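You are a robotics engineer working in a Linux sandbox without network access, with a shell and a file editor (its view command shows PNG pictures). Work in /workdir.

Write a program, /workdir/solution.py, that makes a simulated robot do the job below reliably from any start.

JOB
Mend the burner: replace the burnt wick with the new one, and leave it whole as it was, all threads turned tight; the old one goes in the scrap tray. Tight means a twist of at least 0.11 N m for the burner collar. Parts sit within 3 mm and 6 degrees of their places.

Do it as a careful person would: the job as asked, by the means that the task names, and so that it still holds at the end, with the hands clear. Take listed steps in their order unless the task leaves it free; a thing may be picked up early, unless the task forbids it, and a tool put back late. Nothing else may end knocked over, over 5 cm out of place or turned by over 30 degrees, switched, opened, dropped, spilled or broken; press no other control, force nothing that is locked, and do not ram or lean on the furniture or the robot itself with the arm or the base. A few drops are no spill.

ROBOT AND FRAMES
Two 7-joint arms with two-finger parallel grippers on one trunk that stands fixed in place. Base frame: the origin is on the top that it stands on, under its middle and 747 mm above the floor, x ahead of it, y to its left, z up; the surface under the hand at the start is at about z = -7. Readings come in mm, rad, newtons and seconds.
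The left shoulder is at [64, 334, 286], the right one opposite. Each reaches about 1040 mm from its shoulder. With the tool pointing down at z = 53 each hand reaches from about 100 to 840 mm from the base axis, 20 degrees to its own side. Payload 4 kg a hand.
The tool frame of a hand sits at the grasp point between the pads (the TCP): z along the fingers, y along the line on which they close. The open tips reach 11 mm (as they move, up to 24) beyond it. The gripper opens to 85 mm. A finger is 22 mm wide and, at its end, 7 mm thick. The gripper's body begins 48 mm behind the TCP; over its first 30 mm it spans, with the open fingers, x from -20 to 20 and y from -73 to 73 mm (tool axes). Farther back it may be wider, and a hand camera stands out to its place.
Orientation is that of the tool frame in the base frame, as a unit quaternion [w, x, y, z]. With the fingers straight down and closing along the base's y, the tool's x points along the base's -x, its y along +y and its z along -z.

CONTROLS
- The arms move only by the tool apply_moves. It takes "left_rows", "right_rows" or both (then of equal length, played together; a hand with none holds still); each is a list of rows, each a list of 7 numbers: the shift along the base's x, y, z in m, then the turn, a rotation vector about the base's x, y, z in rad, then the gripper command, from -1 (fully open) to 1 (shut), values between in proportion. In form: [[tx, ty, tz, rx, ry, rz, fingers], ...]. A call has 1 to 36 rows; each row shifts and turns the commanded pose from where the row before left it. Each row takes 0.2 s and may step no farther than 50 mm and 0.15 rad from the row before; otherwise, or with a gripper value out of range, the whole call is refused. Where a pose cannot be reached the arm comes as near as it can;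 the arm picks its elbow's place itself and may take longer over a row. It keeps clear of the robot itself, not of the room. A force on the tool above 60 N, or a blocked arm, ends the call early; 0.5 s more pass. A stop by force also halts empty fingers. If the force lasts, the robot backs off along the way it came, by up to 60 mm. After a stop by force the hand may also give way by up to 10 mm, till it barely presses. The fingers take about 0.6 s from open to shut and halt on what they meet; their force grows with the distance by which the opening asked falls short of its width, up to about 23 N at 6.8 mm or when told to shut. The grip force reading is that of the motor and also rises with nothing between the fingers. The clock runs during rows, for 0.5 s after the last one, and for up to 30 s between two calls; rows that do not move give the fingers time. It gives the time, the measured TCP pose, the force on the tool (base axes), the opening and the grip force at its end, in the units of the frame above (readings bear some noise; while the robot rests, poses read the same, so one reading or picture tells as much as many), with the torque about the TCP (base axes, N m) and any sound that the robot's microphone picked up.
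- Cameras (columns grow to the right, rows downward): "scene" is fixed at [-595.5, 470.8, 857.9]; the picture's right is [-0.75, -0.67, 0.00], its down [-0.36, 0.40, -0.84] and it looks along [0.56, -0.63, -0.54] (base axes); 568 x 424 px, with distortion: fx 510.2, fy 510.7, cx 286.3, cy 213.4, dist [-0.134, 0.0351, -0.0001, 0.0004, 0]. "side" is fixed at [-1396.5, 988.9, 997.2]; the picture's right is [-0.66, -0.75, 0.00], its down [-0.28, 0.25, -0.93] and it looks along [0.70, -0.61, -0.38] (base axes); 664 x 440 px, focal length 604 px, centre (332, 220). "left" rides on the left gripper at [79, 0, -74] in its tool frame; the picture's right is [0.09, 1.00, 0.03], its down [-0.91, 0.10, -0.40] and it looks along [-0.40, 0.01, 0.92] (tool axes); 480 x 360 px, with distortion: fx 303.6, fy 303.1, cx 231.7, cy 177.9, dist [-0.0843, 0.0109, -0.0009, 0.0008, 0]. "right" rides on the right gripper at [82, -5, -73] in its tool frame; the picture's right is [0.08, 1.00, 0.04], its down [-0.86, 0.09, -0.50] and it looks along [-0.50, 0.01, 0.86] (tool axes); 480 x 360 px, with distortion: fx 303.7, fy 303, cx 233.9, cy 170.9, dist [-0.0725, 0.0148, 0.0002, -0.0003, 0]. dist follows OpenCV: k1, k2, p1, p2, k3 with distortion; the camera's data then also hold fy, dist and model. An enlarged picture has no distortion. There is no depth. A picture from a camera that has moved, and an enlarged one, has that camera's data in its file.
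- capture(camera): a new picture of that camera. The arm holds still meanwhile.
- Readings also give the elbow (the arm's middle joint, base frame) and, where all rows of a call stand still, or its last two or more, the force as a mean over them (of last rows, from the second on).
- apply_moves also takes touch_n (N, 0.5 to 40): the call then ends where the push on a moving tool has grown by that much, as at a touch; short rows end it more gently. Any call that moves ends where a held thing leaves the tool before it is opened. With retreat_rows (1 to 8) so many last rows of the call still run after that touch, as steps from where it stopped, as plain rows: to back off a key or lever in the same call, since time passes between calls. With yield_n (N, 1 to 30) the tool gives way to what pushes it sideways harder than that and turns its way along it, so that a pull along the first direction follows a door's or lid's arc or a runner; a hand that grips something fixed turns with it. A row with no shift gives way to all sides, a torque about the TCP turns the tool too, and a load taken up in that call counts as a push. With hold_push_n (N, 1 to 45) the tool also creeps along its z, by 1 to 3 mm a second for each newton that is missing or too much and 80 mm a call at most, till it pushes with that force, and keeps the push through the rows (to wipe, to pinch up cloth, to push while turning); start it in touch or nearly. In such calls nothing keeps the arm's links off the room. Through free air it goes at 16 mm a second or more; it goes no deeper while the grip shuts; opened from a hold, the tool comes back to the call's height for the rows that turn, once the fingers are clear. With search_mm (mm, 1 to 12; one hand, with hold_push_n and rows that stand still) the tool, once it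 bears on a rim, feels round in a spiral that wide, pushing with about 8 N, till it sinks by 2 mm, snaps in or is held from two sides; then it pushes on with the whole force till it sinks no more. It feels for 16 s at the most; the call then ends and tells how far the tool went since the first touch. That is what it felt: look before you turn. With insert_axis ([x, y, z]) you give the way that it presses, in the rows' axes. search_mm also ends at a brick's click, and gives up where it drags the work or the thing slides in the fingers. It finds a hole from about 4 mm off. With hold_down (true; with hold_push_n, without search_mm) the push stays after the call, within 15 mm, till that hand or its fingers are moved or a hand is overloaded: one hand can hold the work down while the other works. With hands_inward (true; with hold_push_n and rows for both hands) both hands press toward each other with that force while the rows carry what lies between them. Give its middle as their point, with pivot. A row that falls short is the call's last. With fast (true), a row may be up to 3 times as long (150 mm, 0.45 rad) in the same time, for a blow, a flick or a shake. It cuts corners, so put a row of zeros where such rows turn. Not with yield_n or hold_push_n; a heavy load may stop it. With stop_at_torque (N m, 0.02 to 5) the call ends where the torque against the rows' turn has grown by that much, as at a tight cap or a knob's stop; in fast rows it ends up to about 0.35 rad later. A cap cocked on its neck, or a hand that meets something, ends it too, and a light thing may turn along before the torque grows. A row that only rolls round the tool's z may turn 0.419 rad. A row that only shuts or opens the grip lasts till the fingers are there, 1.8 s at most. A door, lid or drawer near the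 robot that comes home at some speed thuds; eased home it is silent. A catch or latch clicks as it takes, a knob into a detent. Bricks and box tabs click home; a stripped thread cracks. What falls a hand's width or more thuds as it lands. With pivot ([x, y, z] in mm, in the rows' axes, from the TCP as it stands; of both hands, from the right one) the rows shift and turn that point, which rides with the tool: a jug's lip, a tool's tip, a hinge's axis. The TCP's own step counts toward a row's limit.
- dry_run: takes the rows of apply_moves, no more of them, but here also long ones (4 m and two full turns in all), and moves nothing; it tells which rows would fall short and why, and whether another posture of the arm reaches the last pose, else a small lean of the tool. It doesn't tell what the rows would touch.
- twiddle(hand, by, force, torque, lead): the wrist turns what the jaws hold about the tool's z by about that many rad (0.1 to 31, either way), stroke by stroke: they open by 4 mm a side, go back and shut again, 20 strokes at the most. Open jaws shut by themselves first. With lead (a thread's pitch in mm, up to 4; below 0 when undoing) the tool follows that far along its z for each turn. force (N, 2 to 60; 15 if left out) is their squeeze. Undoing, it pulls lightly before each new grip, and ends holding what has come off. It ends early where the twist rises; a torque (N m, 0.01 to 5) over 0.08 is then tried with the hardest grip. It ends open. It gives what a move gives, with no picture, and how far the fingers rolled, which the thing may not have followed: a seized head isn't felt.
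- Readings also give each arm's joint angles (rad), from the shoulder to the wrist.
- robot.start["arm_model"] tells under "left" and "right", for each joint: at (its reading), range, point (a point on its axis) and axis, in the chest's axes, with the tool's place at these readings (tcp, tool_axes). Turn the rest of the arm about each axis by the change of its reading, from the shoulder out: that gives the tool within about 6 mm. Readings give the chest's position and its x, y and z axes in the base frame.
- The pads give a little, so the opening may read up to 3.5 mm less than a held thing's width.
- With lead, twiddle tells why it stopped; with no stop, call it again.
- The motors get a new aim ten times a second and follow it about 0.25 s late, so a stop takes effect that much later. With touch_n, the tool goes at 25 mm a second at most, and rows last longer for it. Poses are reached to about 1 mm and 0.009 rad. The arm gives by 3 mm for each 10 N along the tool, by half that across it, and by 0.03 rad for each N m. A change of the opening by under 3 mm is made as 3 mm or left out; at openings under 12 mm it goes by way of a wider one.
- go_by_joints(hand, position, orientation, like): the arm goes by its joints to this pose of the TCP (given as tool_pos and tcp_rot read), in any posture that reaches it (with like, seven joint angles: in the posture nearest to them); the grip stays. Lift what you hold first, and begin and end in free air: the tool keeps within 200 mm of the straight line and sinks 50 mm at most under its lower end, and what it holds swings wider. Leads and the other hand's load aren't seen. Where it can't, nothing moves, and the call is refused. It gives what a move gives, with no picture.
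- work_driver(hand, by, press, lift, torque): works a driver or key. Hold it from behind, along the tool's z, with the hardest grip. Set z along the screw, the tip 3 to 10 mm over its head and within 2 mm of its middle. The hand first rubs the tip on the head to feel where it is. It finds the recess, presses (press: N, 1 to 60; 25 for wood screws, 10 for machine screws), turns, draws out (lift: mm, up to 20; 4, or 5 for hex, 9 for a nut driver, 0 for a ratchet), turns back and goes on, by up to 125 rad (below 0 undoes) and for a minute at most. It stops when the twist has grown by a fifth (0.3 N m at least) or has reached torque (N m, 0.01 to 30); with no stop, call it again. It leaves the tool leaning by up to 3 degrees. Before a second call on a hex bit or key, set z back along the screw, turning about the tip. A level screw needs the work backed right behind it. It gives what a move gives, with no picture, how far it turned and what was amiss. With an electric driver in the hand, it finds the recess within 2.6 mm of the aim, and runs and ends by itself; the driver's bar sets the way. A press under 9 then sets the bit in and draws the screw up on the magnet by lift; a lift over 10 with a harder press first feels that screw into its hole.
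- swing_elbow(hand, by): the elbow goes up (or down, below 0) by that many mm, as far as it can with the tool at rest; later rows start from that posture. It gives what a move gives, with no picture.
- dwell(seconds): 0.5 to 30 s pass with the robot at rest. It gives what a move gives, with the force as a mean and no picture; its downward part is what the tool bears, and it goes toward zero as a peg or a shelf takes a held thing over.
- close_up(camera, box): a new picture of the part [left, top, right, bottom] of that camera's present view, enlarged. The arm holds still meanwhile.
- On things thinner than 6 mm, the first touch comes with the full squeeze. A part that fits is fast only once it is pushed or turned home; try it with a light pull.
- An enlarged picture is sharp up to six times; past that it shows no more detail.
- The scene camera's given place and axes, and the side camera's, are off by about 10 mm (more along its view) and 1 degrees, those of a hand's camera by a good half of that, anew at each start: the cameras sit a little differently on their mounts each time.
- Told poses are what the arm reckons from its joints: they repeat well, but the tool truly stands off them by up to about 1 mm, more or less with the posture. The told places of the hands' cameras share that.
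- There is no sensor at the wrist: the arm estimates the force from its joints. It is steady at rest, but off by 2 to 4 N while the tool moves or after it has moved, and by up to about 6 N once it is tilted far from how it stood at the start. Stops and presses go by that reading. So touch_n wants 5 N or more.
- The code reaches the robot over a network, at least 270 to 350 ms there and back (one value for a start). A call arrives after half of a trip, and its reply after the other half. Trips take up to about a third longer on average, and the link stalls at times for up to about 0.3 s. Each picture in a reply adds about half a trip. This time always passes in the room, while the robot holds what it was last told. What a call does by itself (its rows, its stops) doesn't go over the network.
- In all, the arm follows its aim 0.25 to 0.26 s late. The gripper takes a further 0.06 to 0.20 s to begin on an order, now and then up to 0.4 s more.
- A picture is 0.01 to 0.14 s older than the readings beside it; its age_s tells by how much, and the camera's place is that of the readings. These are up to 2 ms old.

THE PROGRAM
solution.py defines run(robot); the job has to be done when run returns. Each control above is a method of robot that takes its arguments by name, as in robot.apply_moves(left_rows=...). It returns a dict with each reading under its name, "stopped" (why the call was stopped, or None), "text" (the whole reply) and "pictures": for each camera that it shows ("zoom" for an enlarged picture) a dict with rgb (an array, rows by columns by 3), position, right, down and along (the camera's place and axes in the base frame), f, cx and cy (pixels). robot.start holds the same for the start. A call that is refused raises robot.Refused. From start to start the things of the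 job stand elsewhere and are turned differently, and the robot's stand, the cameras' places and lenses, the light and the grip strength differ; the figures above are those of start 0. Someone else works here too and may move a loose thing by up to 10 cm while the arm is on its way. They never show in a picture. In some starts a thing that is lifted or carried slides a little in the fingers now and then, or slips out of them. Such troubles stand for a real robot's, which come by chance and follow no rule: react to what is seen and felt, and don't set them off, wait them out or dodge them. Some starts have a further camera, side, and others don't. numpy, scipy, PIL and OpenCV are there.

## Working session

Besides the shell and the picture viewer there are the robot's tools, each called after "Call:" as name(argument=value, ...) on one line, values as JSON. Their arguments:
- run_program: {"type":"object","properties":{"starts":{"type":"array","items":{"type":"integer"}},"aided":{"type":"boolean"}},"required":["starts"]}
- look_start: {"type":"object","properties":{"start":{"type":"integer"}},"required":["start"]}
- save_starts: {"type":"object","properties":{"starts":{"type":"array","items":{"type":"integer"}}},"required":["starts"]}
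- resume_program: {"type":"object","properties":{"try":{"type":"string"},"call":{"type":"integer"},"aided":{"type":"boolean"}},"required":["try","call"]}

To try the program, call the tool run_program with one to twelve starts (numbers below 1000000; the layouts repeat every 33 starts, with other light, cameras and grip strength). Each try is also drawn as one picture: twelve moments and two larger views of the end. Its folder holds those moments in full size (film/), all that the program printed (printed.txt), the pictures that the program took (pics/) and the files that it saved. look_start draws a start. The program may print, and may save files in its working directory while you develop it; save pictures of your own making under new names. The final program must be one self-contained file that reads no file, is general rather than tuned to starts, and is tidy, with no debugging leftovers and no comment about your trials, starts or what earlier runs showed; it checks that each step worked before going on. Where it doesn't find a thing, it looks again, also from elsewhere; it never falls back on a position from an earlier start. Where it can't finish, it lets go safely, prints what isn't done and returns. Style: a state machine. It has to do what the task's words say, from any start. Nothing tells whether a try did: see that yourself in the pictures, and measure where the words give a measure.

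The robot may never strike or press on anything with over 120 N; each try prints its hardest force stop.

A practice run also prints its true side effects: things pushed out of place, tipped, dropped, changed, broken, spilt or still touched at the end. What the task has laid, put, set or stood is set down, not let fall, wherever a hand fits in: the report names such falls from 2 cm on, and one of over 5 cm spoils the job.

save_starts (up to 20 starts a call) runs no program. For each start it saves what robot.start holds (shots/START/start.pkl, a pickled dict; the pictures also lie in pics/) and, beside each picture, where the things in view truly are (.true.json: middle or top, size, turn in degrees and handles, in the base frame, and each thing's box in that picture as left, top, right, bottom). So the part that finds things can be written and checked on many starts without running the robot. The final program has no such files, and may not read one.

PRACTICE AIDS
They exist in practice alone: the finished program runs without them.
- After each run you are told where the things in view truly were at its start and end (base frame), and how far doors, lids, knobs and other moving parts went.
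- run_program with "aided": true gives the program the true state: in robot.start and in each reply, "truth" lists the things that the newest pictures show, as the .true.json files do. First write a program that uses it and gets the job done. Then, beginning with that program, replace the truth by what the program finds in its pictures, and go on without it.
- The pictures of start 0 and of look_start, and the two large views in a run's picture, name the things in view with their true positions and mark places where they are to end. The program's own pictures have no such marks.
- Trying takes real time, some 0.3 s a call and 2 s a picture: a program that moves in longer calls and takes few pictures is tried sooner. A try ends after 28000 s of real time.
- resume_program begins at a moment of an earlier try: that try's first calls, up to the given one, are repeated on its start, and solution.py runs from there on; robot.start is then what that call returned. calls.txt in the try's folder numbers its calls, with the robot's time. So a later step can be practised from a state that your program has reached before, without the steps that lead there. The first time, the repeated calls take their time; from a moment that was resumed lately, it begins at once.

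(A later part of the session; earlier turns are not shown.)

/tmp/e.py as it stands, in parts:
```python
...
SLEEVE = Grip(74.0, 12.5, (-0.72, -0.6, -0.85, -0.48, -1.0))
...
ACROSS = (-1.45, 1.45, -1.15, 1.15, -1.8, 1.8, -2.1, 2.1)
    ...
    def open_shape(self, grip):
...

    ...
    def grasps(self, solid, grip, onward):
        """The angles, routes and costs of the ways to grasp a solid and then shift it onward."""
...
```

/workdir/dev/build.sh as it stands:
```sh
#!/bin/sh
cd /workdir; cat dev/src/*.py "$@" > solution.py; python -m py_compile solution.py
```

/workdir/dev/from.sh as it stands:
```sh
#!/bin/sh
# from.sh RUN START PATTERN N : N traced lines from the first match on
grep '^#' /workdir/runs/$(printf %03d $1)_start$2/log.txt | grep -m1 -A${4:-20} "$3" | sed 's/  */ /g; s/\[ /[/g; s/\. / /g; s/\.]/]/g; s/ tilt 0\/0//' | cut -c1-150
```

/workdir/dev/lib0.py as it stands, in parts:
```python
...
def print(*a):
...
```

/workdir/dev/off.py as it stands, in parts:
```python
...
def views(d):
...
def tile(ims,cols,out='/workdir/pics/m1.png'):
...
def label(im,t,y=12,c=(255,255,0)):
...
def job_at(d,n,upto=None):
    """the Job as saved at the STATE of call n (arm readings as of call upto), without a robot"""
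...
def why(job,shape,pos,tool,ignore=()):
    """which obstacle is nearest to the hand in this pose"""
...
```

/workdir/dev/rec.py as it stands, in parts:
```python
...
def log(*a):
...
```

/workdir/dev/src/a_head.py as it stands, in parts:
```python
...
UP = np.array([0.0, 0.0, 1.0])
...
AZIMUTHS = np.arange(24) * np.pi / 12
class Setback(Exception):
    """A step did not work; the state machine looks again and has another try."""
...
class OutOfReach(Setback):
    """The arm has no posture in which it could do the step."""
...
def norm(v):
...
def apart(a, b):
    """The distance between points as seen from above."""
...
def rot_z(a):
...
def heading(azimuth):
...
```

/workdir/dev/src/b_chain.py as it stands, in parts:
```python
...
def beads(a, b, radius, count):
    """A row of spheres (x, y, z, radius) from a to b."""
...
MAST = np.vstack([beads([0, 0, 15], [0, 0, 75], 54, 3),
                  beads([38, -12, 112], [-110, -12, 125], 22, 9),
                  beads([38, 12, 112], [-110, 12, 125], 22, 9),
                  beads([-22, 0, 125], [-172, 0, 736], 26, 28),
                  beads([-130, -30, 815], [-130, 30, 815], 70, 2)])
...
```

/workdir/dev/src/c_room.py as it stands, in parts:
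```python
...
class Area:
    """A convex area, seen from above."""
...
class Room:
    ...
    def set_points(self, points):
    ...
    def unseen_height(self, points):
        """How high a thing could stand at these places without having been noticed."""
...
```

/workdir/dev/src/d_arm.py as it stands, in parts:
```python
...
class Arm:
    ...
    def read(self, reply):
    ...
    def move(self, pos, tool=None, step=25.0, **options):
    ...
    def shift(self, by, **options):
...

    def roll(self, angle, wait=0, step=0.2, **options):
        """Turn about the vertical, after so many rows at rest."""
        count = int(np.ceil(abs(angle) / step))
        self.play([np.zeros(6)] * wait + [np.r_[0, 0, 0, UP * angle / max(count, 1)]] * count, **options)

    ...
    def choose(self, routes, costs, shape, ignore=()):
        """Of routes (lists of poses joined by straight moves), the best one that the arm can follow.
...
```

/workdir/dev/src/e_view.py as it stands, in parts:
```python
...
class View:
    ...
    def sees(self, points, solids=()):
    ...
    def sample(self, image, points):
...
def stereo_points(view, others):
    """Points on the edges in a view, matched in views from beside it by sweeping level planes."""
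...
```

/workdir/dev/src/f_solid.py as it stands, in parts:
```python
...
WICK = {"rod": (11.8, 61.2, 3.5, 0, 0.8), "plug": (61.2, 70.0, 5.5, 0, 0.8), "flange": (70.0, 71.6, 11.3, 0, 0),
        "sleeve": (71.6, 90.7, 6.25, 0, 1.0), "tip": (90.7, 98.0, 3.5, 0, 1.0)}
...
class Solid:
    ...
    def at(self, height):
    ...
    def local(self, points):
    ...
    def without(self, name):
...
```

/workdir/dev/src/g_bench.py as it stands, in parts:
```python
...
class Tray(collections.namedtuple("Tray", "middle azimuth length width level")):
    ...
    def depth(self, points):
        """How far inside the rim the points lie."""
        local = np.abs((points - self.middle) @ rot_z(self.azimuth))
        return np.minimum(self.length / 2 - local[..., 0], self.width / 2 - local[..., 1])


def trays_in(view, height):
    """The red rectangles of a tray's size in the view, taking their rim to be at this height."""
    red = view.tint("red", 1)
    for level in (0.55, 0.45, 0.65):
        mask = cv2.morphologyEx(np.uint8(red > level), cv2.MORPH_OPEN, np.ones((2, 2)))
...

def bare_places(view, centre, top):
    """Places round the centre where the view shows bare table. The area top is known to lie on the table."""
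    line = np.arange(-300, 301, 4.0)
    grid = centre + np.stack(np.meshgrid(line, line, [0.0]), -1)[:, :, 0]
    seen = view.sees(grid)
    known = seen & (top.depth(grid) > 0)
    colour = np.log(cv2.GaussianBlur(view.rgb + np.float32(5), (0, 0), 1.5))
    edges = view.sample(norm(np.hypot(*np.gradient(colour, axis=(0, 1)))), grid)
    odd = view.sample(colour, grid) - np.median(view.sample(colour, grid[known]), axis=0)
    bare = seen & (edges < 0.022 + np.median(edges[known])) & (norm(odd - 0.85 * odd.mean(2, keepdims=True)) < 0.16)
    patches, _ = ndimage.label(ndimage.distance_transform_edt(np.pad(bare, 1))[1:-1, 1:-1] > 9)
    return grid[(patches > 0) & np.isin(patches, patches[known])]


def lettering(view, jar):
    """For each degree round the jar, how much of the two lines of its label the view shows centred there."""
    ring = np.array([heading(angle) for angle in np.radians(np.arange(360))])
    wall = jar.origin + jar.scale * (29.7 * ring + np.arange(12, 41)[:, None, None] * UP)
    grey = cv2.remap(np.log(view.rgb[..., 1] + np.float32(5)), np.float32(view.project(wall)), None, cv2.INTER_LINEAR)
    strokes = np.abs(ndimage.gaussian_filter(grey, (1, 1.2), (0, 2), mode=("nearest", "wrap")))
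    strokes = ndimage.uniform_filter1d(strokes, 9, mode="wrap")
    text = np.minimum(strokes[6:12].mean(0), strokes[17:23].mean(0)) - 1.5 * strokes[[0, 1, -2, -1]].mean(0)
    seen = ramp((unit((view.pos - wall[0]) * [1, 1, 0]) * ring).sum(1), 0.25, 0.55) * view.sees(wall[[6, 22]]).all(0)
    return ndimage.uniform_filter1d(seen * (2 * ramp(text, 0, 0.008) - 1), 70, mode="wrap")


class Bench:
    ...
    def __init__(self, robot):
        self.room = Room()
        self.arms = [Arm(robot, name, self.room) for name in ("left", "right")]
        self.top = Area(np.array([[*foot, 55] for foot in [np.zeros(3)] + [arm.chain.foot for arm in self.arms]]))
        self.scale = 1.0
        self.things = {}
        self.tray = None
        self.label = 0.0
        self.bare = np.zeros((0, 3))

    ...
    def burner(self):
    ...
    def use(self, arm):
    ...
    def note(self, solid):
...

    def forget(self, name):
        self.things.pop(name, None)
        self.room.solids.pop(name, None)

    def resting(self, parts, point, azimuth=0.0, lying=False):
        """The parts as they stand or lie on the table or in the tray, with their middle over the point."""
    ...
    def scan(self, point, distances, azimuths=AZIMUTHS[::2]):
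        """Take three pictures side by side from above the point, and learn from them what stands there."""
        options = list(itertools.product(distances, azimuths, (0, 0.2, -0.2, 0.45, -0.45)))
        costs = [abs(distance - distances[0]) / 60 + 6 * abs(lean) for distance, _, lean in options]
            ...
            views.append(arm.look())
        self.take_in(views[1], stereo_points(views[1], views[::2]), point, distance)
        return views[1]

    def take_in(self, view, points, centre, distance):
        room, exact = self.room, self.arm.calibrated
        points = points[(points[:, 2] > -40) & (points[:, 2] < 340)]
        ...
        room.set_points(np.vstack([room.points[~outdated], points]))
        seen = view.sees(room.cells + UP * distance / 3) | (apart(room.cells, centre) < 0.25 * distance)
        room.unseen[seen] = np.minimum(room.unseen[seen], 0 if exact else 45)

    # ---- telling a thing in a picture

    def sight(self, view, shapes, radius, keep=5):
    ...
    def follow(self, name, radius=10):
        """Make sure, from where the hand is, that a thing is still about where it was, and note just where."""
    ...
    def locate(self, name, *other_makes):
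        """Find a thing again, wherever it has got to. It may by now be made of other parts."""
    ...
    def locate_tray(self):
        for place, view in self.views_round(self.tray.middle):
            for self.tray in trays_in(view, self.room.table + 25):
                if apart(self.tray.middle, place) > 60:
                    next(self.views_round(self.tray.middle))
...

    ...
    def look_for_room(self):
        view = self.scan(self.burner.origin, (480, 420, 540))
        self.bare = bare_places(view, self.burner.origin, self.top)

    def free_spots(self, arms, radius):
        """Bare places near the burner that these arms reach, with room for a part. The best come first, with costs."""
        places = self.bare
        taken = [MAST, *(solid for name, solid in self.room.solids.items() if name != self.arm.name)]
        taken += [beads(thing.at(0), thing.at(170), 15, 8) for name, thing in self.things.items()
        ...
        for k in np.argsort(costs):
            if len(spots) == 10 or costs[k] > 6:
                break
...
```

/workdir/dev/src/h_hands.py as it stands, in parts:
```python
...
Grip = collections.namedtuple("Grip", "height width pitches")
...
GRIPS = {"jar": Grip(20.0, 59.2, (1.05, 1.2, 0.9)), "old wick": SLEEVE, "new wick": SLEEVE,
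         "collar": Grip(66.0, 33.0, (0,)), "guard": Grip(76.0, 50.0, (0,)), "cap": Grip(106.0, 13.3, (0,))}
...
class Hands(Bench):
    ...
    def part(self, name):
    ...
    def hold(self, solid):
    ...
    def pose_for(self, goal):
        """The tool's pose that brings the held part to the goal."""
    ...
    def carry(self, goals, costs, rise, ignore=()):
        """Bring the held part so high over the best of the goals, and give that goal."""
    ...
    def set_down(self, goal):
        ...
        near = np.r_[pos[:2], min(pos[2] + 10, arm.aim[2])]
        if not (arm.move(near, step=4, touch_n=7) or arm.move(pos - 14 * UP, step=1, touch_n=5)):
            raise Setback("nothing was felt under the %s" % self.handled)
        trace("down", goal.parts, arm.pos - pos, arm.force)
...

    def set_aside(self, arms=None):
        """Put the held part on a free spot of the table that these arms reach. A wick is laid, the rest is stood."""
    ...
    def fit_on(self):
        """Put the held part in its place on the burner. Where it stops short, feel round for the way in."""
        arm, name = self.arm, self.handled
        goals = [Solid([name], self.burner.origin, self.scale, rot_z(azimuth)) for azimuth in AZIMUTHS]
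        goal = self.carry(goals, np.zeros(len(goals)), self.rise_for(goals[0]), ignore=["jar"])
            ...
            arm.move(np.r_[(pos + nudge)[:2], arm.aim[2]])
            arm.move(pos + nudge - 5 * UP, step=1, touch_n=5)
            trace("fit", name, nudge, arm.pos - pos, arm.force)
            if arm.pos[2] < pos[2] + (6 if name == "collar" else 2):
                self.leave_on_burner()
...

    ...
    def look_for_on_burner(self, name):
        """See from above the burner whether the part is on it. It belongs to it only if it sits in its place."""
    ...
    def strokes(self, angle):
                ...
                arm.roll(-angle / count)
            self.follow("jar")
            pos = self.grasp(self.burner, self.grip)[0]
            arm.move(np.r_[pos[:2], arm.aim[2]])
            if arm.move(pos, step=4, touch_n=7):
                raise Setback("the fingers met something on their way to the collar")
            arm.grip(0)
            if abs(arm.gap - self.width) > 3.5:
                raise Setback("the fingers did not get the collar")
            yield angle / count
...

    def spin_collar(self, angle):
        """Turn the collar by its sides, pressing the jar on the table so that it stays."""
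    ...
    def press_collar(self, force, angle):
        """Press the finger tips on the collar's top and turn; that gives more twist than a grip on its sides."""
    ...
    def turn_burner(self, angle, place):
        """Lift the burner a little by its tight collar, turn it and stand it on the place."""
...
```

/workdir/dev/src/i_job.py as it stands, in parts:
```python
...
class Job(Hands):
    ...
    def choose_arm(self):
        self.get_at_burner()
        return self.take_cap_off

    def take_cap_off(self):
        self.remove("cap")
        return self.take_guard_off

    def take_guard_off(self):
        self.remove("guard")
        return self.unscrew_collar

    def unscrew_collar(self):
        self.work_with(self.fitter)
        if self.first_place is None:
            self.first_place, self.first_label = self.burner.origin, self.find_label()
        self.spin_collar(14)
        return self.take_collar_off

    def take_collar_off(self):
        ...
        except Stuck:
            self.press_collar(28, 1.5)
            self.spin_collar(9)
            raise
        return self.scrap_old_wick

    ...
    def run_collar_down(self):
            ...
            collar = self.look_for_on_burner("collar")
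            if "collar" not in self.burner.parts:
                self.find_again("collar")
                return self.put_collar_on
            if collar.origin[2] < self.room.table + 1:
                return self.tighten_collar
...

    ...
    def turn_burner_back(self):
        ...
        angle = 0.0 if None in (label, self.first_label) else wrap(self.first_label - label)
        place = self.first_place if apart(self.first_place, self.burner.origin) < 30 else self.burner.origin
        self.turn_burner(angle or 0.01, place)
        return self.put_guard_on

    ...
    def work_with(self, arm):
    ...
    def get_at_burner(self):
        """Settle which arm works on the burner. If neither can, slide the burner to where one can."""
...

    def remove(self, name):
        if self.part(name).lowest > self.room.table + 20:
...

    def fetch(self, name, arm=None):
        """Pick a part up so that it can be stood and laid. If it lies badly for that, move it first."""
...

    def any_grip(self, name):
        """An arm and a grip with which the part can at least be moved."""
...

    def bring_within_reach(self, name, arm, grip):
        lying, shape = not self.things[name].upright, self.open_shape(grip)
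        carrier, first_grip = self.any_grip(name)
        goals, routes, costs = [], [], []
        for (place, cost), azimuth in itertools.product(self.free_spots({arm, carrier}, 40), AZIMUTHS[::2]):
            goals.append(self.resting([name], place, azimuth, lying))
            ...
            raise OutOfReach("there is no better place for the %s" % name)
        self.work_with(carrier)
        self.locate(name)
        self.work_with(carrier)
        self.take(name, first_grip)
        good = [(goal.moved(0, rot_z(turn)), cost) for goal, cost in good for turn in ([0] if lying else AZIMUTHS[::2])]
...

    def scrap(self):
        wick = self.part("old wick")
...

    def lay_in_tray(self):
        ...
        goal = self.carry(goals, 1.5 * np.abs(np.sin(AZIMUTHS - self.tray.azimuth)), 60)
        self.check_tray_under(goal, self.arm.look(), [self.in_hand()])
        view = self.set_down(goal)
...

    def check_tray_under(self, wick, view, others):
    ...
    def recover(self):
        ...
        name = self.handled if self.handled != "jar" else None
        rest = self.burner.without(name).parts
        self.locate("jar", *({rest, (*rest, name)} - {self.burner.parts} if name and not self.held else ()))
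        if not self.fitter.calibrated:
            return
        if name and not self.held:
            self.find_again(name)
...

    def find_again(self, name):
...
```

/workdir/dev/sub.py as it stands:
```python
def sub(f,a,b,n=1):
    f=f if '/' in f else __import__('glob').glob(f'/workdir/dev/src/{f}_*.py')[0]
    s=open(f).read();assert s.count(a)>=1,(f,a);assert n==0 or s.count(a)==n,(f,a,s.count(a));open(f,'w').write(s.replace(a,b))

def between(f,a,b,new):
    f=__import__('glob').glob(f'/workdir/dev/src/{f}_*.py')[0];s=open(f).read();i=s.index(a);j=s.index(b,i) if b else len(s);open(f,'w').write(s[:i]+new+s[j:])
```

```bash
cd /workdir; cat > dev/sum.py <<'E'
"""sum.py RUN [starts]: setbacks, nudges and weakest ratings per start"""
import sys,glob,re
for d in sorted(glob.glob(f'/workdir/runs/{int(sys.argv[1]):03d}_start*')):
    if sys.argv[2:] and d.split('start')[1] not in sys.argv[2:]: continue
    L=[l.split() for l in open(d+'/log.txt')];low={}
    for l in L:
        if len(l)>3 and l[1] in('held','on'):
            u=float(next(x for x in l[2:] if re.fullmatch(r'\d\.\d\d',x)));low[l[1]]=min(low.get(l[1],(9,)),(u,l[-1]))
    fits=[l[2] for l in L if l[1:2]==['fit']]
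    print(d.split('/')[-1][4:],'fits',''.join(f[0] if f!='collar' else 'o' for f in fits),'presses',sum(l[1:2]==['top'] for l in L),*[f'{k} {v[0]} {v[1]}' for k,v in low.items()],'cpu',L[-1][-1][:4])
    last=None
    for l in L:
        if l[1:2]==['SETBACK'] or 'Error' in ' '.join(l):
            t=' '.join(l[2:])[:85];print('   ',l[0],t if t!=last else '"');last=t
E
python dev/sum.py 33
```

```text
start0 fits  presses 0 held 0.75 d44 cpu 132.
    #185 take_guard_off the left arm has no room or reach for this step
    #228 unscrew_collar it found no way there; nothing moved
    #372 put_new_wick_in neither arm can get at the new wick
    #421 "
    #455 "
    #493 "
start11 fits  presses 1 held 0.72 d60 on 0.94 d54 cpu 107.
    #183 take_guard_off stopped in row 19 (left hand): the held thing left the tool; the comma
    #408 take_collar_off the collar does not come off the jar
    #469 scrap_old_wick there is no free spot for the old wick
    #502 "
    #526 "
    #549 "
start12 fits nnnnogc presses 1 held 0.52 d56 on 0.63 d59 cpu 151.
    #356 put_new_wick_in neither arm can get at the new wick
start17 fits nnogc presses 3 held 0.43 d60 on 0.7 d117 cpu 132.
    #396 put_new_wick_in stopped in row 15 (left hand): the held thing left the tool; the comm
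start19 fits nnnogc presses 1 held 0.58 d46 on 0.76 d51 cpu 118.
start21 fits nooogc presses 2 held 0.47 d34 on 0.58 d38 cpu 107.
start5 fits nogc presses 4 held 0.57 d43 on 0.79 d50 cpu 146.
    #259 put_new_wick_in the burner is not where it was
    #491 put_cap_on stopped in row 6 (right hand): the held thing left the tool; the commanded
start9 fits nogc presses 2 held 0.55 d39 on 0.62 d43 cpu 110.
```

```bash
cd /workdir && dev/from.sh 33 11 'STATE choose' 75 | grep -v 'see jar [345].* 0\.[4-9]\|grip\|stroke\|label' | cut -c1-110; echo; dev/from.sh 33 5 'STATE put_cap' 12 | cut -c1-110
```

```text
#123 STATE choose_arm left t 223.9 cpu 59
#123 arms []
#137 down ('jar', 'old wick', 'collar', 'guard', 'cap') [-1.6 1.2 5.6] [1.2 0.8 -0.8]
#141 STATE take_cap_off left t 262.6 cpu 62
#152 lifted? 0.69 0.43
#154 held cap 0.81 [0.7 -0.4 -0.3] -0.1 err [-0.5 0.3 -0.3] d23
#158 held cap 0.82 [-0.1 1.2 0.8] 0.0 err [0.1 0.6 -1.2] d24
#161 down ('cap',) [0.1 -0.4 -0.7] [1.4 1.7 1.4]
#165 see cap 1 [183 -238 17] 0.87 err [-0.1 -0.2 -0.6] d25
#165 STATE take_guard_off left t 310.8 cpu 64
#176 lifted? 0.66 0.38
#178 held guard 0.91 [0.2 0.2 0.6] -0.1 err [-0.1 0 -0 ] d27
#181 held guard 0.90 [0.6 -0.2 -0.2] 0.2 err [-0.6 -0.3 0.2] d28
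#183 SETBACK take_guard_off stopped in row 19 (left hand): the held thing left the tool; the commanded pose is
#203 see guard 1 [137 -185 16] 0.87 err [0.1 0.8 -0.7] d30
#218 arms [(np.float64(3.0), 'left')]
#218 STATE take_guard_off left t 392.8 cpu 74
#218 STATE unscrew_collar left t 392.8 cpu 74
#322 STATE take_collar_off left t 604.8 cpu 79
#330 lifted? 0.41 0.68
#341 top 5.0 [0 1.2 1.8]
#408 SETBACK take_collar_off the collar does not come off the jar
#423 on collar 0.94 [-0.3 0.1 4.4] 0.2 err [-0.7 -0.1 -0.8] d54

#482 STATE put_cap_on right t 1026.7 cpu 115
#486 see cap 1 [452 -668 22] 0.87 err [0.7 -0.3 1.1] d81
#490 grip cap 0.3
#491 SETBACK put_cap_on stopped in row 6 (right hand): the held thing left the tool; the commanded pose is now
#503 see jar 4 [546 -643 49] 0.66 err [0.3 -1.6 0.6] d82
#511 see cap 1 [446 -667 22] 0.78 err [-0 -1.3 1.1] d83
#518 arms [(np.float64(-0.3), 'right')]
#518 STATE put_cap_on right t 1081.4 cpu 129
#521 see cap 1 [447 -667 22] 0.88 err [0.5 -1.1 1.1] d84
#525 grip cap -0.3
#527 held cap 0.82 [-0.3 0.3 1.2] -0.2 err [-0.5 -0.1 -0.6] d85
#529 held cap 0.83 [-0.1 0.2 -0.4] 0.0 err [0.4 -0.2 -0.6] d86
#531 see jar 4 [546 -642 49] 0.68 err [0.5 -1.1 0.6] d87
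```

```bash
cd /workdir && dev/from.sh 33 17 'STATE put_new' 100 | grep -v 'see .* 0\.[012][0-9] err' | sed '/STATE put_collar/,$d' | cut -c1-110; echo; grep -h ' fit ' runs/033_start{12,19,21}/log.txt | sed 's/  */ /g' | grep -v 'guard\|cap'
```

```text
#352 STATE put_new_wick_in left t 672.7 cpu 67
#363 see new wick 1 [327 -302 6] 0.50 err [0.3 -1.4 0.6] tilt 82/82 d51
#366 see new wick 1 [328 -302 6] 0.52 err [0.6 -0.6 0.6] tilt 82/82 d52
#369 felt [-0.1 0.5 -4.3] [-2.1 0.8 0.6]
#371 grip new wick -0.4
#373 held new wick 0.74 [0 -0.3 0.2] 0.9 err [0 -0.3 0.9] tilt 82/83 d53
#377 held new wick 0.66 [-0.4 0.5 1.9] -3.2 err [0.2 -0.6 -0.3] tilt 78/79 d54
#380 down ('new wick',) [-0 -0.1 -0.8] [-0.8 0.5 0.4]
#384 see new wick 1 [255 124 6] 0.63 err [0.1 -0.4 0.6] tilt 82/82 d55
#390 see new wick 1 [255 124 6] 0.58 err [0.5 -0.5 0.6] tilt 82/82 d56
#393 felt [-0.2 -0.8 -1.5] [-0.9 0.5 -1 ]
#395 grip new wick -0.4
#396 SETBACK put_new_wick_in stopped in row 15 (left hand): the held thing left the tool; the commanded pose i
#408 see jar 1 [92 -45 32] 0.42 err [0.8 -1.5 0.1] d57
#417 see new wick 1 [251 116 6] 0.55 err [1 -0.8 0.6] tilt 82/82 d58
#450 arms [(np.float64(4.5), 'left'), (np.float64(6.8), 'right')]
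#450 STATE put_new_wick_in left t 853.8 cpu 94
#457 see new wick 1 [251 117 6] 0.61 err [0.5 -0.4 0.6] tilt 82/82 d59
#460 felt [0.3 -0.6 -1.4] [-1.1 1.3 -1.2]
#462 grip new wick -0.4
#464 held new wick 0.43 [-0.3 -0.1 1 ] 0.2 err [0.5 0.3 -0.7] tilt 82/82 d60
#467 held new wick 0.48 [0.8 -0.4 0.1] 0.5 err [0.3 0.7 -0.8] tilt 1/1 d61
#469 see jar 1 [92 -44 32] 0.48 err [0.7 -0.2 0.1] d62
#472 fit new wick [0 0 0] [-0.2 1 6.6] [1 1.2 -2.8]
#474 held new wick 0.51 [-0.4 0.8 -0.4] -1.4 err [-0.1 0.1 -0.7] tilt 1/1 d63
#476 fit new wick [1.2 0 0 ] [1 0.1 -0.1] [-1.1 0 -1.6]
#480 see jar 2 [93 -45 47] 0.53 err [0.6 -0.1 0.1] d64
#481 on new wick 0.75 [-0.6 0.4 0.1] 1.3 err [-0.1 0.3 -0.2] tilt 0/1 d65

#428 fit new wick [0. 0. 0.] [-0.5 0.6 9.3] [0. 2.4 4.5]
#432 fit new wick [1.2 0. 0. ] [0.7 0.5 6.7] [-1.1 3.9 3.3]
#436 fit new wick [0.6 1. 0. ] [0.7 1.3 7. ] [-1.7 4.6 3.3]
#440 fit new wick [-0.6 1. 0. ] [-0.4 1.1 0.4] [0.6 2.6 4. ]
#463 fit collar [0. 0. 0.] [-0. -0.1 3.7] [-2.1 1.3 -0.5]
#290 fit new wick [0. 0. 0.] [-0.1 -0.4 39.1] [0.8 0.2 0.3]
#294 fit new wick [1.2 0. 0. ] [ 1.3 0.5 35.5] [-0.3 0.8 0. ]
#299 fit new wick [0.6 1. 0. ] [0.2 0.4 1.1] [ 0.6 1.2 -0.6]
#323 fit collar [0. 0. 0.] [-0.1 -0.1 4.1] [-1.7 1.1 0.4]
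#258 fit new wick [0. 0. 0.] [-0.4 0.2 1.9] [ 1.7 -1.1 0. ]
#281 fit collar [0. 0. 0.] [ 0. 0. 17.4] [1.8 0.5 1.8]
#285 fit collar [1.2 0. 0. ] [ 1. 0.6 16.7] [2.1 0.4 1.7]
#289 fit collar [0.6 1. 0. ] [0.6 1.4 4.3] [ 0.8 -0.2 2. ]
```

```bash
cd /workdir && cat >> dev/off.py <<'E'
def states(d,name=''): return [int(l.split()[0][1:]) for l in open(d+'/log.txt') if 'STATE '+name in l]
def plan_map(job,k=0.5,box=(-250,650,-800,450)):
    r=job.room;H,W=int((box[1]-box[0])*k),int((box[3]-box[2])*k)
    G=np.stack(np.meshgrid(box[1]-np.arange(H)/k,box[3]-np.arange(W)/k,[0.],indexing='ij'),-1)[:,:,0]
    im=np.zeros((H,W,3),np.uint8);u=r.unseen_height(G);im[u>10]=(45,45,45);im[u>100]=(90,0,90);im[r.indoors.depth(G)<0]=(110,60,0)
    px=lambda p:(int((box[3]-p[1])*k),int((box[1]-p[0])*k))
    for p in job.bare: cv2.circle(im,px(p),1,(0,70,0),-1)
    P=r.points[np.argsort(r.points[:,2])];col=cv2.applyColorMap((np.sqrt(np.clip(P[:,2]+10,0,330)/330)*255).astype('uint8')[:,None],cv2.COLORMAP_TURBO)[:,0,::-1]
    for p,c in zip(P,col): cv2.circle(im,px(p),1,c.tolist(),-1)
    for s in np.vstack([MAST]+[v for n,v in r.solids.items()]):
        if s[2]<200: cv2.circle(im,px(s),int(s[3]*k),(200,200,200),1)
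    cv2.polylines(im,[np.array([px(c) for c in job.top.corners])],True,(0,160,160));return im
E
cat > /tmp/o.py <<'E'
exec(open('/workdir/dev/off.py').read())
d='runs/033_start0';job=job_at(d,states(d,'put_new')[0]);name='new wick';g=SLEEVE._replace(pitches=ACROSS+SLEEVE.pitches[:1]);shape=job.open_shape(g);print(job.things[name].axis)
o,routes,c=job.grasps(job.things[name],g,[80*UP])
for a,r in zip(o,routes): print(a[1],why(job,shape,*r[1],[name]))
d='runs/033_start11';j2=job_at(d,states(d,'scrap')[0]);print(j2.fitter.name,j2.free_spots(j2.arms,40),j2.free_spots(j2.arms[:1],40))
tile([plan_map(job),plan_map(j2)],2)
E
python /tmp/o.py; grep 'arms\|stroke' runs/033_start11/log.txt | sed 's/.*| jar//; s/np.float64//g' | tr '\n' ';' | sed 's/\.0//g; s/ col//g; s/, 29\]/]/g'
```

```text
[0.87 0.47 0.13]
-1.45 table/unseen -40 bead[6, 20, 17, 6]
1.45 table/unseen -40 bead[-6, -20, 17, 6]
-1.15 table/unseen -42 bead[-6, 20, 17, 6]
1.15 table/unseen -42 bead[6, -20, 17, 6]
-1.8 table/unseen -42 bead[6, 20, 17, 6]
1.8 table/unseen -42 bead[-6, -20, 17, 6]
-2.1 table/unseen -41 bead[6, 20, 17, 6]
2.1 table/unseen -41 bead[-6, 20, 17, 6]
-0.72 table/unseen -41 bead[-6, 20, 17, 6]
left [] []
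#123  arms [];#218  arms [((3), 'left')]; [222, -342] 6 [52, 65] 0 rel 83; [222, -341] 9 [53, 66] 0 rel 169; [222, -341] 12 [53, 66] 0 rel -104; [222, -341] 15 [53, 66] 0 rel -18; [222, -341] 17 [54, 67] 0 rel 70; [222, -340] 19 [54, 67] 0 rel 158; [222, -341] 20 [55, 68] 0 rel -113; [222, -340] 23 [55, 68] 0 rel -26; [222, -341] 24 [56, 69] 0 rel 63; [223, -346] 25 [56, 69] 0 rel 148; [223, -347] 26 [56, 69] 0 rel -130; [224, -347] 26 [56, 69] 0 rel -44; [223, -348] 27 [56, 69] 0 rel 40; [224, -348] 27 [56, 69] 0 rel 125; [224, -348] 28 [56, 69] 0 rel -150; [224, -348] 28 [56, 69] 0 rel -64;#431  arms [((3.8), 'left')];
```

View /workdir/pics/m1.png

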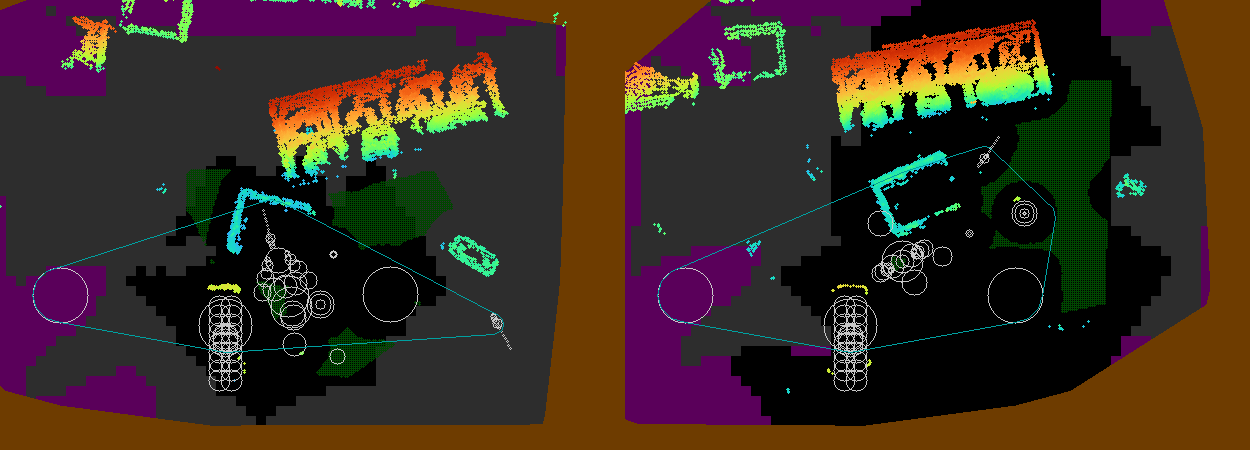

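```bash
cd /workdir && cat > /tmp/o.py <<'E'
exec(open('/workdir/dev/off.py').read())
d='runs/033_start11';f=[f for f in fits(d).values() if f['kind']=='held' and f['solid'].parts[0]=='old wick'][0]
job=job_at(d,states(d,'scrap')[0],f['call']);job.note(job.burner.without('old wick'));job.hold(f['solid']);print(job.held.axis)
for a in AZIMUTHS[::2]:
    pos,tool=job.pose_for(job.resting(['old wick'],job.tray.middle,a,True));print(round(a,1),why(job,job.open_shape(SLEEVE),pos+4*UP,tool))
d='runs/033_start0';f=[f for f in fits(d).values() if f['kind']=='held' and f['solid'].parts[0]=='guard'];print(len(f),f[0]['call'])
E
python /tmp/o.py; dev/from.sh 33 12 'STATE put_new' 12 | cut -c1-90
```

```text
[-0.65  0.   -0.76]
0.0 points -1 [ 217. -157.   16.] bead[0, 23, 4, 13]
0.5 right column -15 bead[0, 0, -280, 42]
1.0 right parked -15 bead[0, 0, -280, 42]
1.6 points -15 [ 229. -195.   53.] bead[0, -34, -33, 19]
2.1 points 1 [ 331. -162.   40.] bead[0, 34, -33, 19]
2.6 points -4 [ 306. -132.   18.] bead[0, 23, 4, 13]
3.1 points -8 [ 301. -109.   26.] bead[0, 23, 4, 13]
3.7 points -12 [293. -83.  43.] bead[0, 28, -18, 13]
4.2 points -8 [ 301. -109.   26.] bead[0, -23, 4, 13]
4.7 points -10 [291. -82.  44.] bead[0, -28, -18, 13]
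5.2 points 6 [204. -84.  34.] bead[0, 34, -33, 19]
5.8 points -9 [ 199. -133.   40.] bead[0, 28, -18, 13]
2 185
#353 STATE put_new_wick_in right t 696.8 cpu 64
#356 SETBACK put_new_wick_in neither arm can get at the new wick
#368 see jar 1 [140 43 29] 0.50 err [0.1 0.5 -0.4] d49
#377 see new wick 1 [39 -216 4] 0.45 err [0.9 0.2 0.5] tilt 82/82 d50
#402 arms [(np.float64(-0.1), 'right'), (np.float64(2.0), 'left')]
#402 STATE put_new_wick_in right t 769.7 cpu 85
#410 see new wick 1 [38 -216 4] 0.51 err [0.5 -0 0.5] tilt 82/82 d51
#413 felt [-0.2 0.2 -1.9] [-1.9 1.4 0.8]
#415 grip new wick -0.5
#417 held new wick 0.65 [-0.5 0.2 1.4] 0.5 err [0.2 0.1 -1.2] tilt 82/83 d52
#423 held new wick 0.63 [-0.3 -0 0.3] -0.3 err [-1.4 1.4 -0.6] tilt 1/0 d53
#425 see jar 1 [140 43 29] 0.68 err [-0.4 0.8 -0.4] d54
#428 fit new wick [0 0 0] [-0.5 0.6 9.3] [0 2.4 4.5]
```

```bash
cd /workdir && cat > /tmp/e.py <<'E'
import sys;sys.path.insert(0,'/workdir/dev')
from sub import *
sub('g','''self.width / 2 - local[..., 1])
''','''self.width / 2 - local[..., 1])

    def spheres(self):
        corners = np.array([[1, 1, -1], [1, -1, -1], [-1, -1, -1], [-1, 1, -1]]) * [self.length / 2, self.width / 2, 4]
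        corners = self.middle + corners @ rot_z(self.azimuth).T
        return np.vstack([beads(corners[k - 1], corners[k], 5, 16) for k in range(4)])
''')
between('g','def bare_places','def lettering','''def bare_places(view, grid, known):
    """The places of a 4 mm grid where the view shows bare table. Those that are known do lie on the table."""
    seen = view.sees(grid)
    known = known & seen
    if known.sum() < 200:
        return np.zeros((0, 3))
    colour = np.log(cv2.GaussianBlur(view.rgb + np.float32(5), (0, 0), 1.5))
    edges = view.sample(norm(np.hypot(*np.gradient(colour, axis=(0, 1)))), grid)
    odd = view.sample(colour, grid) - np.median(view.sample(colour, grid[known]), axis=0)
    bare = seen & (edges < 0.022 + np.median(edges[known])) & (norm(odd - 0.85 * odd.mean(2, keepdims=True)) < 0.16)
    patches, _ = ndimage.label(ndimage.distance_transform_edt(np.pad(bare, 1))[1:-1, 1:-1] > 9)
    return grid[(patches > 0) & np.isin(patches, patches[known])]


''')
sub('g','''    def forget(self, name):''','''    def note_tray(self, tray):
        self.tray, self.room.solids["tray"], points = tray, tray.spheres(), self.room.points
        self.room.set_points(points[(tray.depth(points) < -15) | (points[:, 2] > tray.middle[2] + 45)])

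    def forget(self, name):''')
sub('g','''        self.take_in(views[1], stereo_points(views[1], views[::2]), point, distance)
''','''        self.take_in(views[1], stereo_points(views[1], views[::2]), point, distance)
        if arm.calibrated:
            self.note_tray(self.tray)
            self.note_bare_table(views[1], point)
''')
sub('g','''    # ---- telling a thing in a picture
''','''    def note_bare_table(self, view, centre):
        line = np.arange(-300, 301, 4.0)
        grid = np.r_[centre[:2] // 4 * 4, self.room.table] + np.stack(np.meshgrid(line, line, [0.0]), -1)[:, :, 0]
        known = (self.top.depth(grid) > 0) | (cKDTree(self.bare).query(grid, distance_upper_bound=3)[0] < 3)
        for foot in self.feet:
            known &= apart(grid, foot) > 90
        found = bare_places(view, grid, known & (self.tray.depth(grid) < -10))
        self.bare = np.unique(np.vstack([self.bare, found]), axis=0)

    # ---- telling a thing in a picture
''')
sub('g','''        self.top = Area(np.array([[*foot, 55] for foot in [np.zeros(3)] + [arm.chain.foot for arm in self.arms]]))
''','''        self.feet = [np.zeros(3)] + [arm.chain.foot for arm in self.arms]
        self.top = Area(np.array([[*foot, 55] for foot in self.feet]))
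''')
sub('g','''            for self.tray in trays_in(view, self.room.table + 25):
''','''            for tray in trays_in(view, self.room.table + 25):
                self.note_tray(tray)
''')
sub('g','''        view = self.scan(self.burner.origin, (480, 420, 540))
        self.bare = bare_places(view, self.burner.origin, self.top)
''','''        self.scan(self.burner.origin, (480, 420, 540))
''')
sub('g','''        places = self.bare
''','''        places = self.bare[(self.tray.depth(self.bare) < 0) & (self.room.unseen_height(self.bare) == 0)]
''')
sub('g','len(spots) == 10','len(spots) == 14')
sub('g','''        seen = view.sees(room.cells + UP * distance / 3) | (apart(room.cells, centre) < 0.25 * distance)
''','''        seen = view.sees(room.cells + UP * np.minimum(room.unseen, distance / 3)[..., None])
        seen |= apart(room.cells, centre) < 0.25 * distance
''')
# touching down twice
sub('d','''    def roll(self''','''    def touch_down(self, pos, beyond):
        """Sink till something bears the tool, which should be at pos. A touch higher up counts if it is felt twice."""
        while True:
            last = self.pos[2]
            if not self.move(pos - beyond * UP, step=1, touch_n=5):
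                return False
            if self.pos[2] < pos[2] + 2 or self.pos[2] > last - 1:
                return True
            self.shift(1.5 * UP)

    def roll(self''')
sub('d','''        while True:
            last = self.pos[2]
            if not self.move(pos - beyond * UP, step=1, touch_n=5):
                return False
            if self.pos[2] < pos[2] + 2 or self.pos[2] > last - 1:
                return True
            self.shift(1.5 * UP)
''','''        last = np.inf
        while self.move(pos - beyond * UP, step=1, touch_n=5):
            if not pos[2] + 2.5 < self.pos[2] < last - 1.5:
                return True
            last = self.pos[2]
            self.shift(2 * UP)
        return False
''')
sub('h','''        if not (arm.move(near, step=4, touch_n=7) or arm.move(pos - 14 * UP, step=1, touch_n=5)):
''','''        if arm.move(near, step=4, touch_n=7):
            arm.shift(3 * UP)
        if not arm.touch_down(pos, 14):
''')
sub('h','''            arm.move(pos + nudge - 5 * UP, step=1, touch_n=5)
''','''            arm.touch_down(pos + nudge + thread * UP, 5 + thread)
''')
sub('h','(6 if name == "collar" else 2)','thread + 3.5')
sub('h','''        arm, name = self.arm, self.handled
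        goals''','''        arm, name, thread = self.arm, self.handled, 3.5 * (self.handled == "collar")
        goals''')
sub('i','''        self.get_at_burner()
        return self.take_cap_off
''','''        self.get_at_burner()
        self.work_with(self.arm_for_tray())
        return self.lay_new_wick_ready

    def lay_new_wick_ready(self):
        self.work_with(self.fitter)
        if not self.plan_grasp(self.fitter, "new wick", SLEEVE):
            self.bring_within_reach("new wick", self.fitter, SLEEVE)
        return self.take_cap_off
''')
sub('i','''        self.spin_collar(14)
        return self.take_collar_off''','''        self.spin_collar(15.5)
        return self.take_collar_off''')
sub('i','self.spin_collar(14)','self.spin_collar(15.5)')
sub('i','''            self.press_collar(28, 1.5)
            self.spin_collar(9)
''','''            if self.collar_is_down():
                self.press_collar(28, 1.5)
            self.spin_collar(9)
''')
sub('i','''            self.follow("jar")
            collar = self.look_for_on_burner("collar")
            if "collar" not in self.burner.parts:
                self.find_again("collar")
                return self.put_collar_on
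            if collar.origin[2] < self.room.table + 1:
                return self.tighten_collar
''','''            if self.collar_is_down():
                return self.tighten_collar
''')
sub('i','''        self.work_with(self.fitter)
        for angle in (-12, -7, -7):''','''        if "collar" not in self.burner.parts:
            return self.put_collar_on
        self.work_with(self.fitter)
        for angle in (-13.5, -4.5, -7):''')
sub('i','''    def remove(self, name):''','''    def collar_is_down(self):
        self.follow("jar")
        collar = self.look_for_on_burner("collar")
        if "collar" not in self.burner.parts:
            raise Setback("the collar does not sit on the jar's neck")
        return collar.origin[2] < self.room.table + 1

    def remove(self, name):''')
between('i','    def any_grip','    def bring_within','''    def plan_grasp(self, arm, name, grip):
        return arm.choose(*self.grasps(self.things[name], grip, [80 * UP])[1:], self.open_shape(grip), [name])

    def any_grip(self, name):
        """Put an arm to work that can at least move the part, and give the grip for it."""
        solid = self.things[name]
        grips = [GRIPS[name]._replace(pitches=(0, 0.35, -0.35, 0.7, -0.7) if solid.upright else ACROSS + SLEEVE.pitches)]
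        if solid.tubes == WICK:
            grips += [Grip(32.0, 7.0, ACROSS), Grip(12.0, 7.0, ACROSS)]
        for arm in sorted(self.arms, key=lambda arm: max(abs(apart(arm.chain.foot, solid.middle) - 470), 230)):
            self.work_with(arm)
            self.locate(name)
            self.use(arm)
            plans = [(plan[2] + k, grip) for k, grip in enumerate(grips) if (plan := self.plan_grasp(arm, name, grip))]
            if plans:
                return min(plans)[1]
        raise OutOfReach("neither arm can get at the %s" % name)

''')
sub('i','''        lying, shape = not self.things[name].upright, self.open_shape(grip)
        carrier, first_grip = self.any_grip(name)
''','''        first_grip = self.any_grip(name)
        lying, shape = not self.things[name].upright, self.open_shape(grip)
''')
sub('i','{arm, carrier}','{arm, self.arm}')
sub('i','''        self.work_with(carrier)
        self.locate(name)
        self.work_with(carrier)
''','')
between('i','    def scrap(self):','        self.check_tray_under(goal','''    def ways_to_lie_in_tray(self):
        """Goals for the old wick, with costs. Its foot lies near the rim, which leaves room for the hand."""
        goals, tray = [], self.tray
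        for azimuth in AZIMUTHS:
            places = tray.middle + np.arange(16)[:, None] * heading(azimuth)
            inside = tray.depth(places + 43 * self.scale * heading(azimuth)) > 12
            goals.append(self.resting(["old wick"], places[max(inside.sum() - 1, 0)], azimuth, lying=True))
        return goals, 1.5 * np.abs(np.sin(AZIMUTHS - tray.azimuth))

    def arm_for_tray(self):
        goals, costs = self.ways_to_lie_in_tray()
        routes = [self.grasps(goal, SLEEVE, [60 * UP])[1][0] for goal in goals]
        arms = sorted(self.arms, key=lambda arm: arm is not self.fitter)
        return next((arm for arm in arms if arm.choose(routes, costs, self.open_shape(SLEEVE), ["old wick"])), self.fitter)

    def scrap(self):
        wick = self.part("old wick")
        if wick.upright or self.tray.depth(np.array([wick.at(wick.foot), wick.at(wick.top)])).min() < 0:
            arm = self.arm_for_tray()
            if wick.upright and arm is not self.fitter:
                self.fetch("old wick")
                self.set_aside(self.arms)
            self.fetch("old wick", arm)
            self.lay_in_tray()

    def lay_in_tray(self):
        goal = self.carry(*self.ways_to_lie_in_tray(), 45)
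''')
sub('i','''        place = self.first_place if apart(self.first_place, self.burner.origin) < 30 else self.burner.origin
        self.turn_burner(angle or 0.01, place)''','''        self.turn_burner(angle or 0.01, self.first_place)''')
sub('i','''        rest = self.burner.without(name).parts
''','''        rest, before = self.burner.without(name).parts, self.burner.origin
''')
sub('i','''        if not self.fitter.calibrated:
            return
''','''        if self.first_place is not None and apart(self.burner.origin, before) > 15:
            self.first_place = self.burner.origin
        if not any(arm.calibrated for arm in self.arms):
            return
''')
E
python /tmp/e.py && dev/build.sh dev/rec.py dev/trace.py
```

```text
(no output)
```

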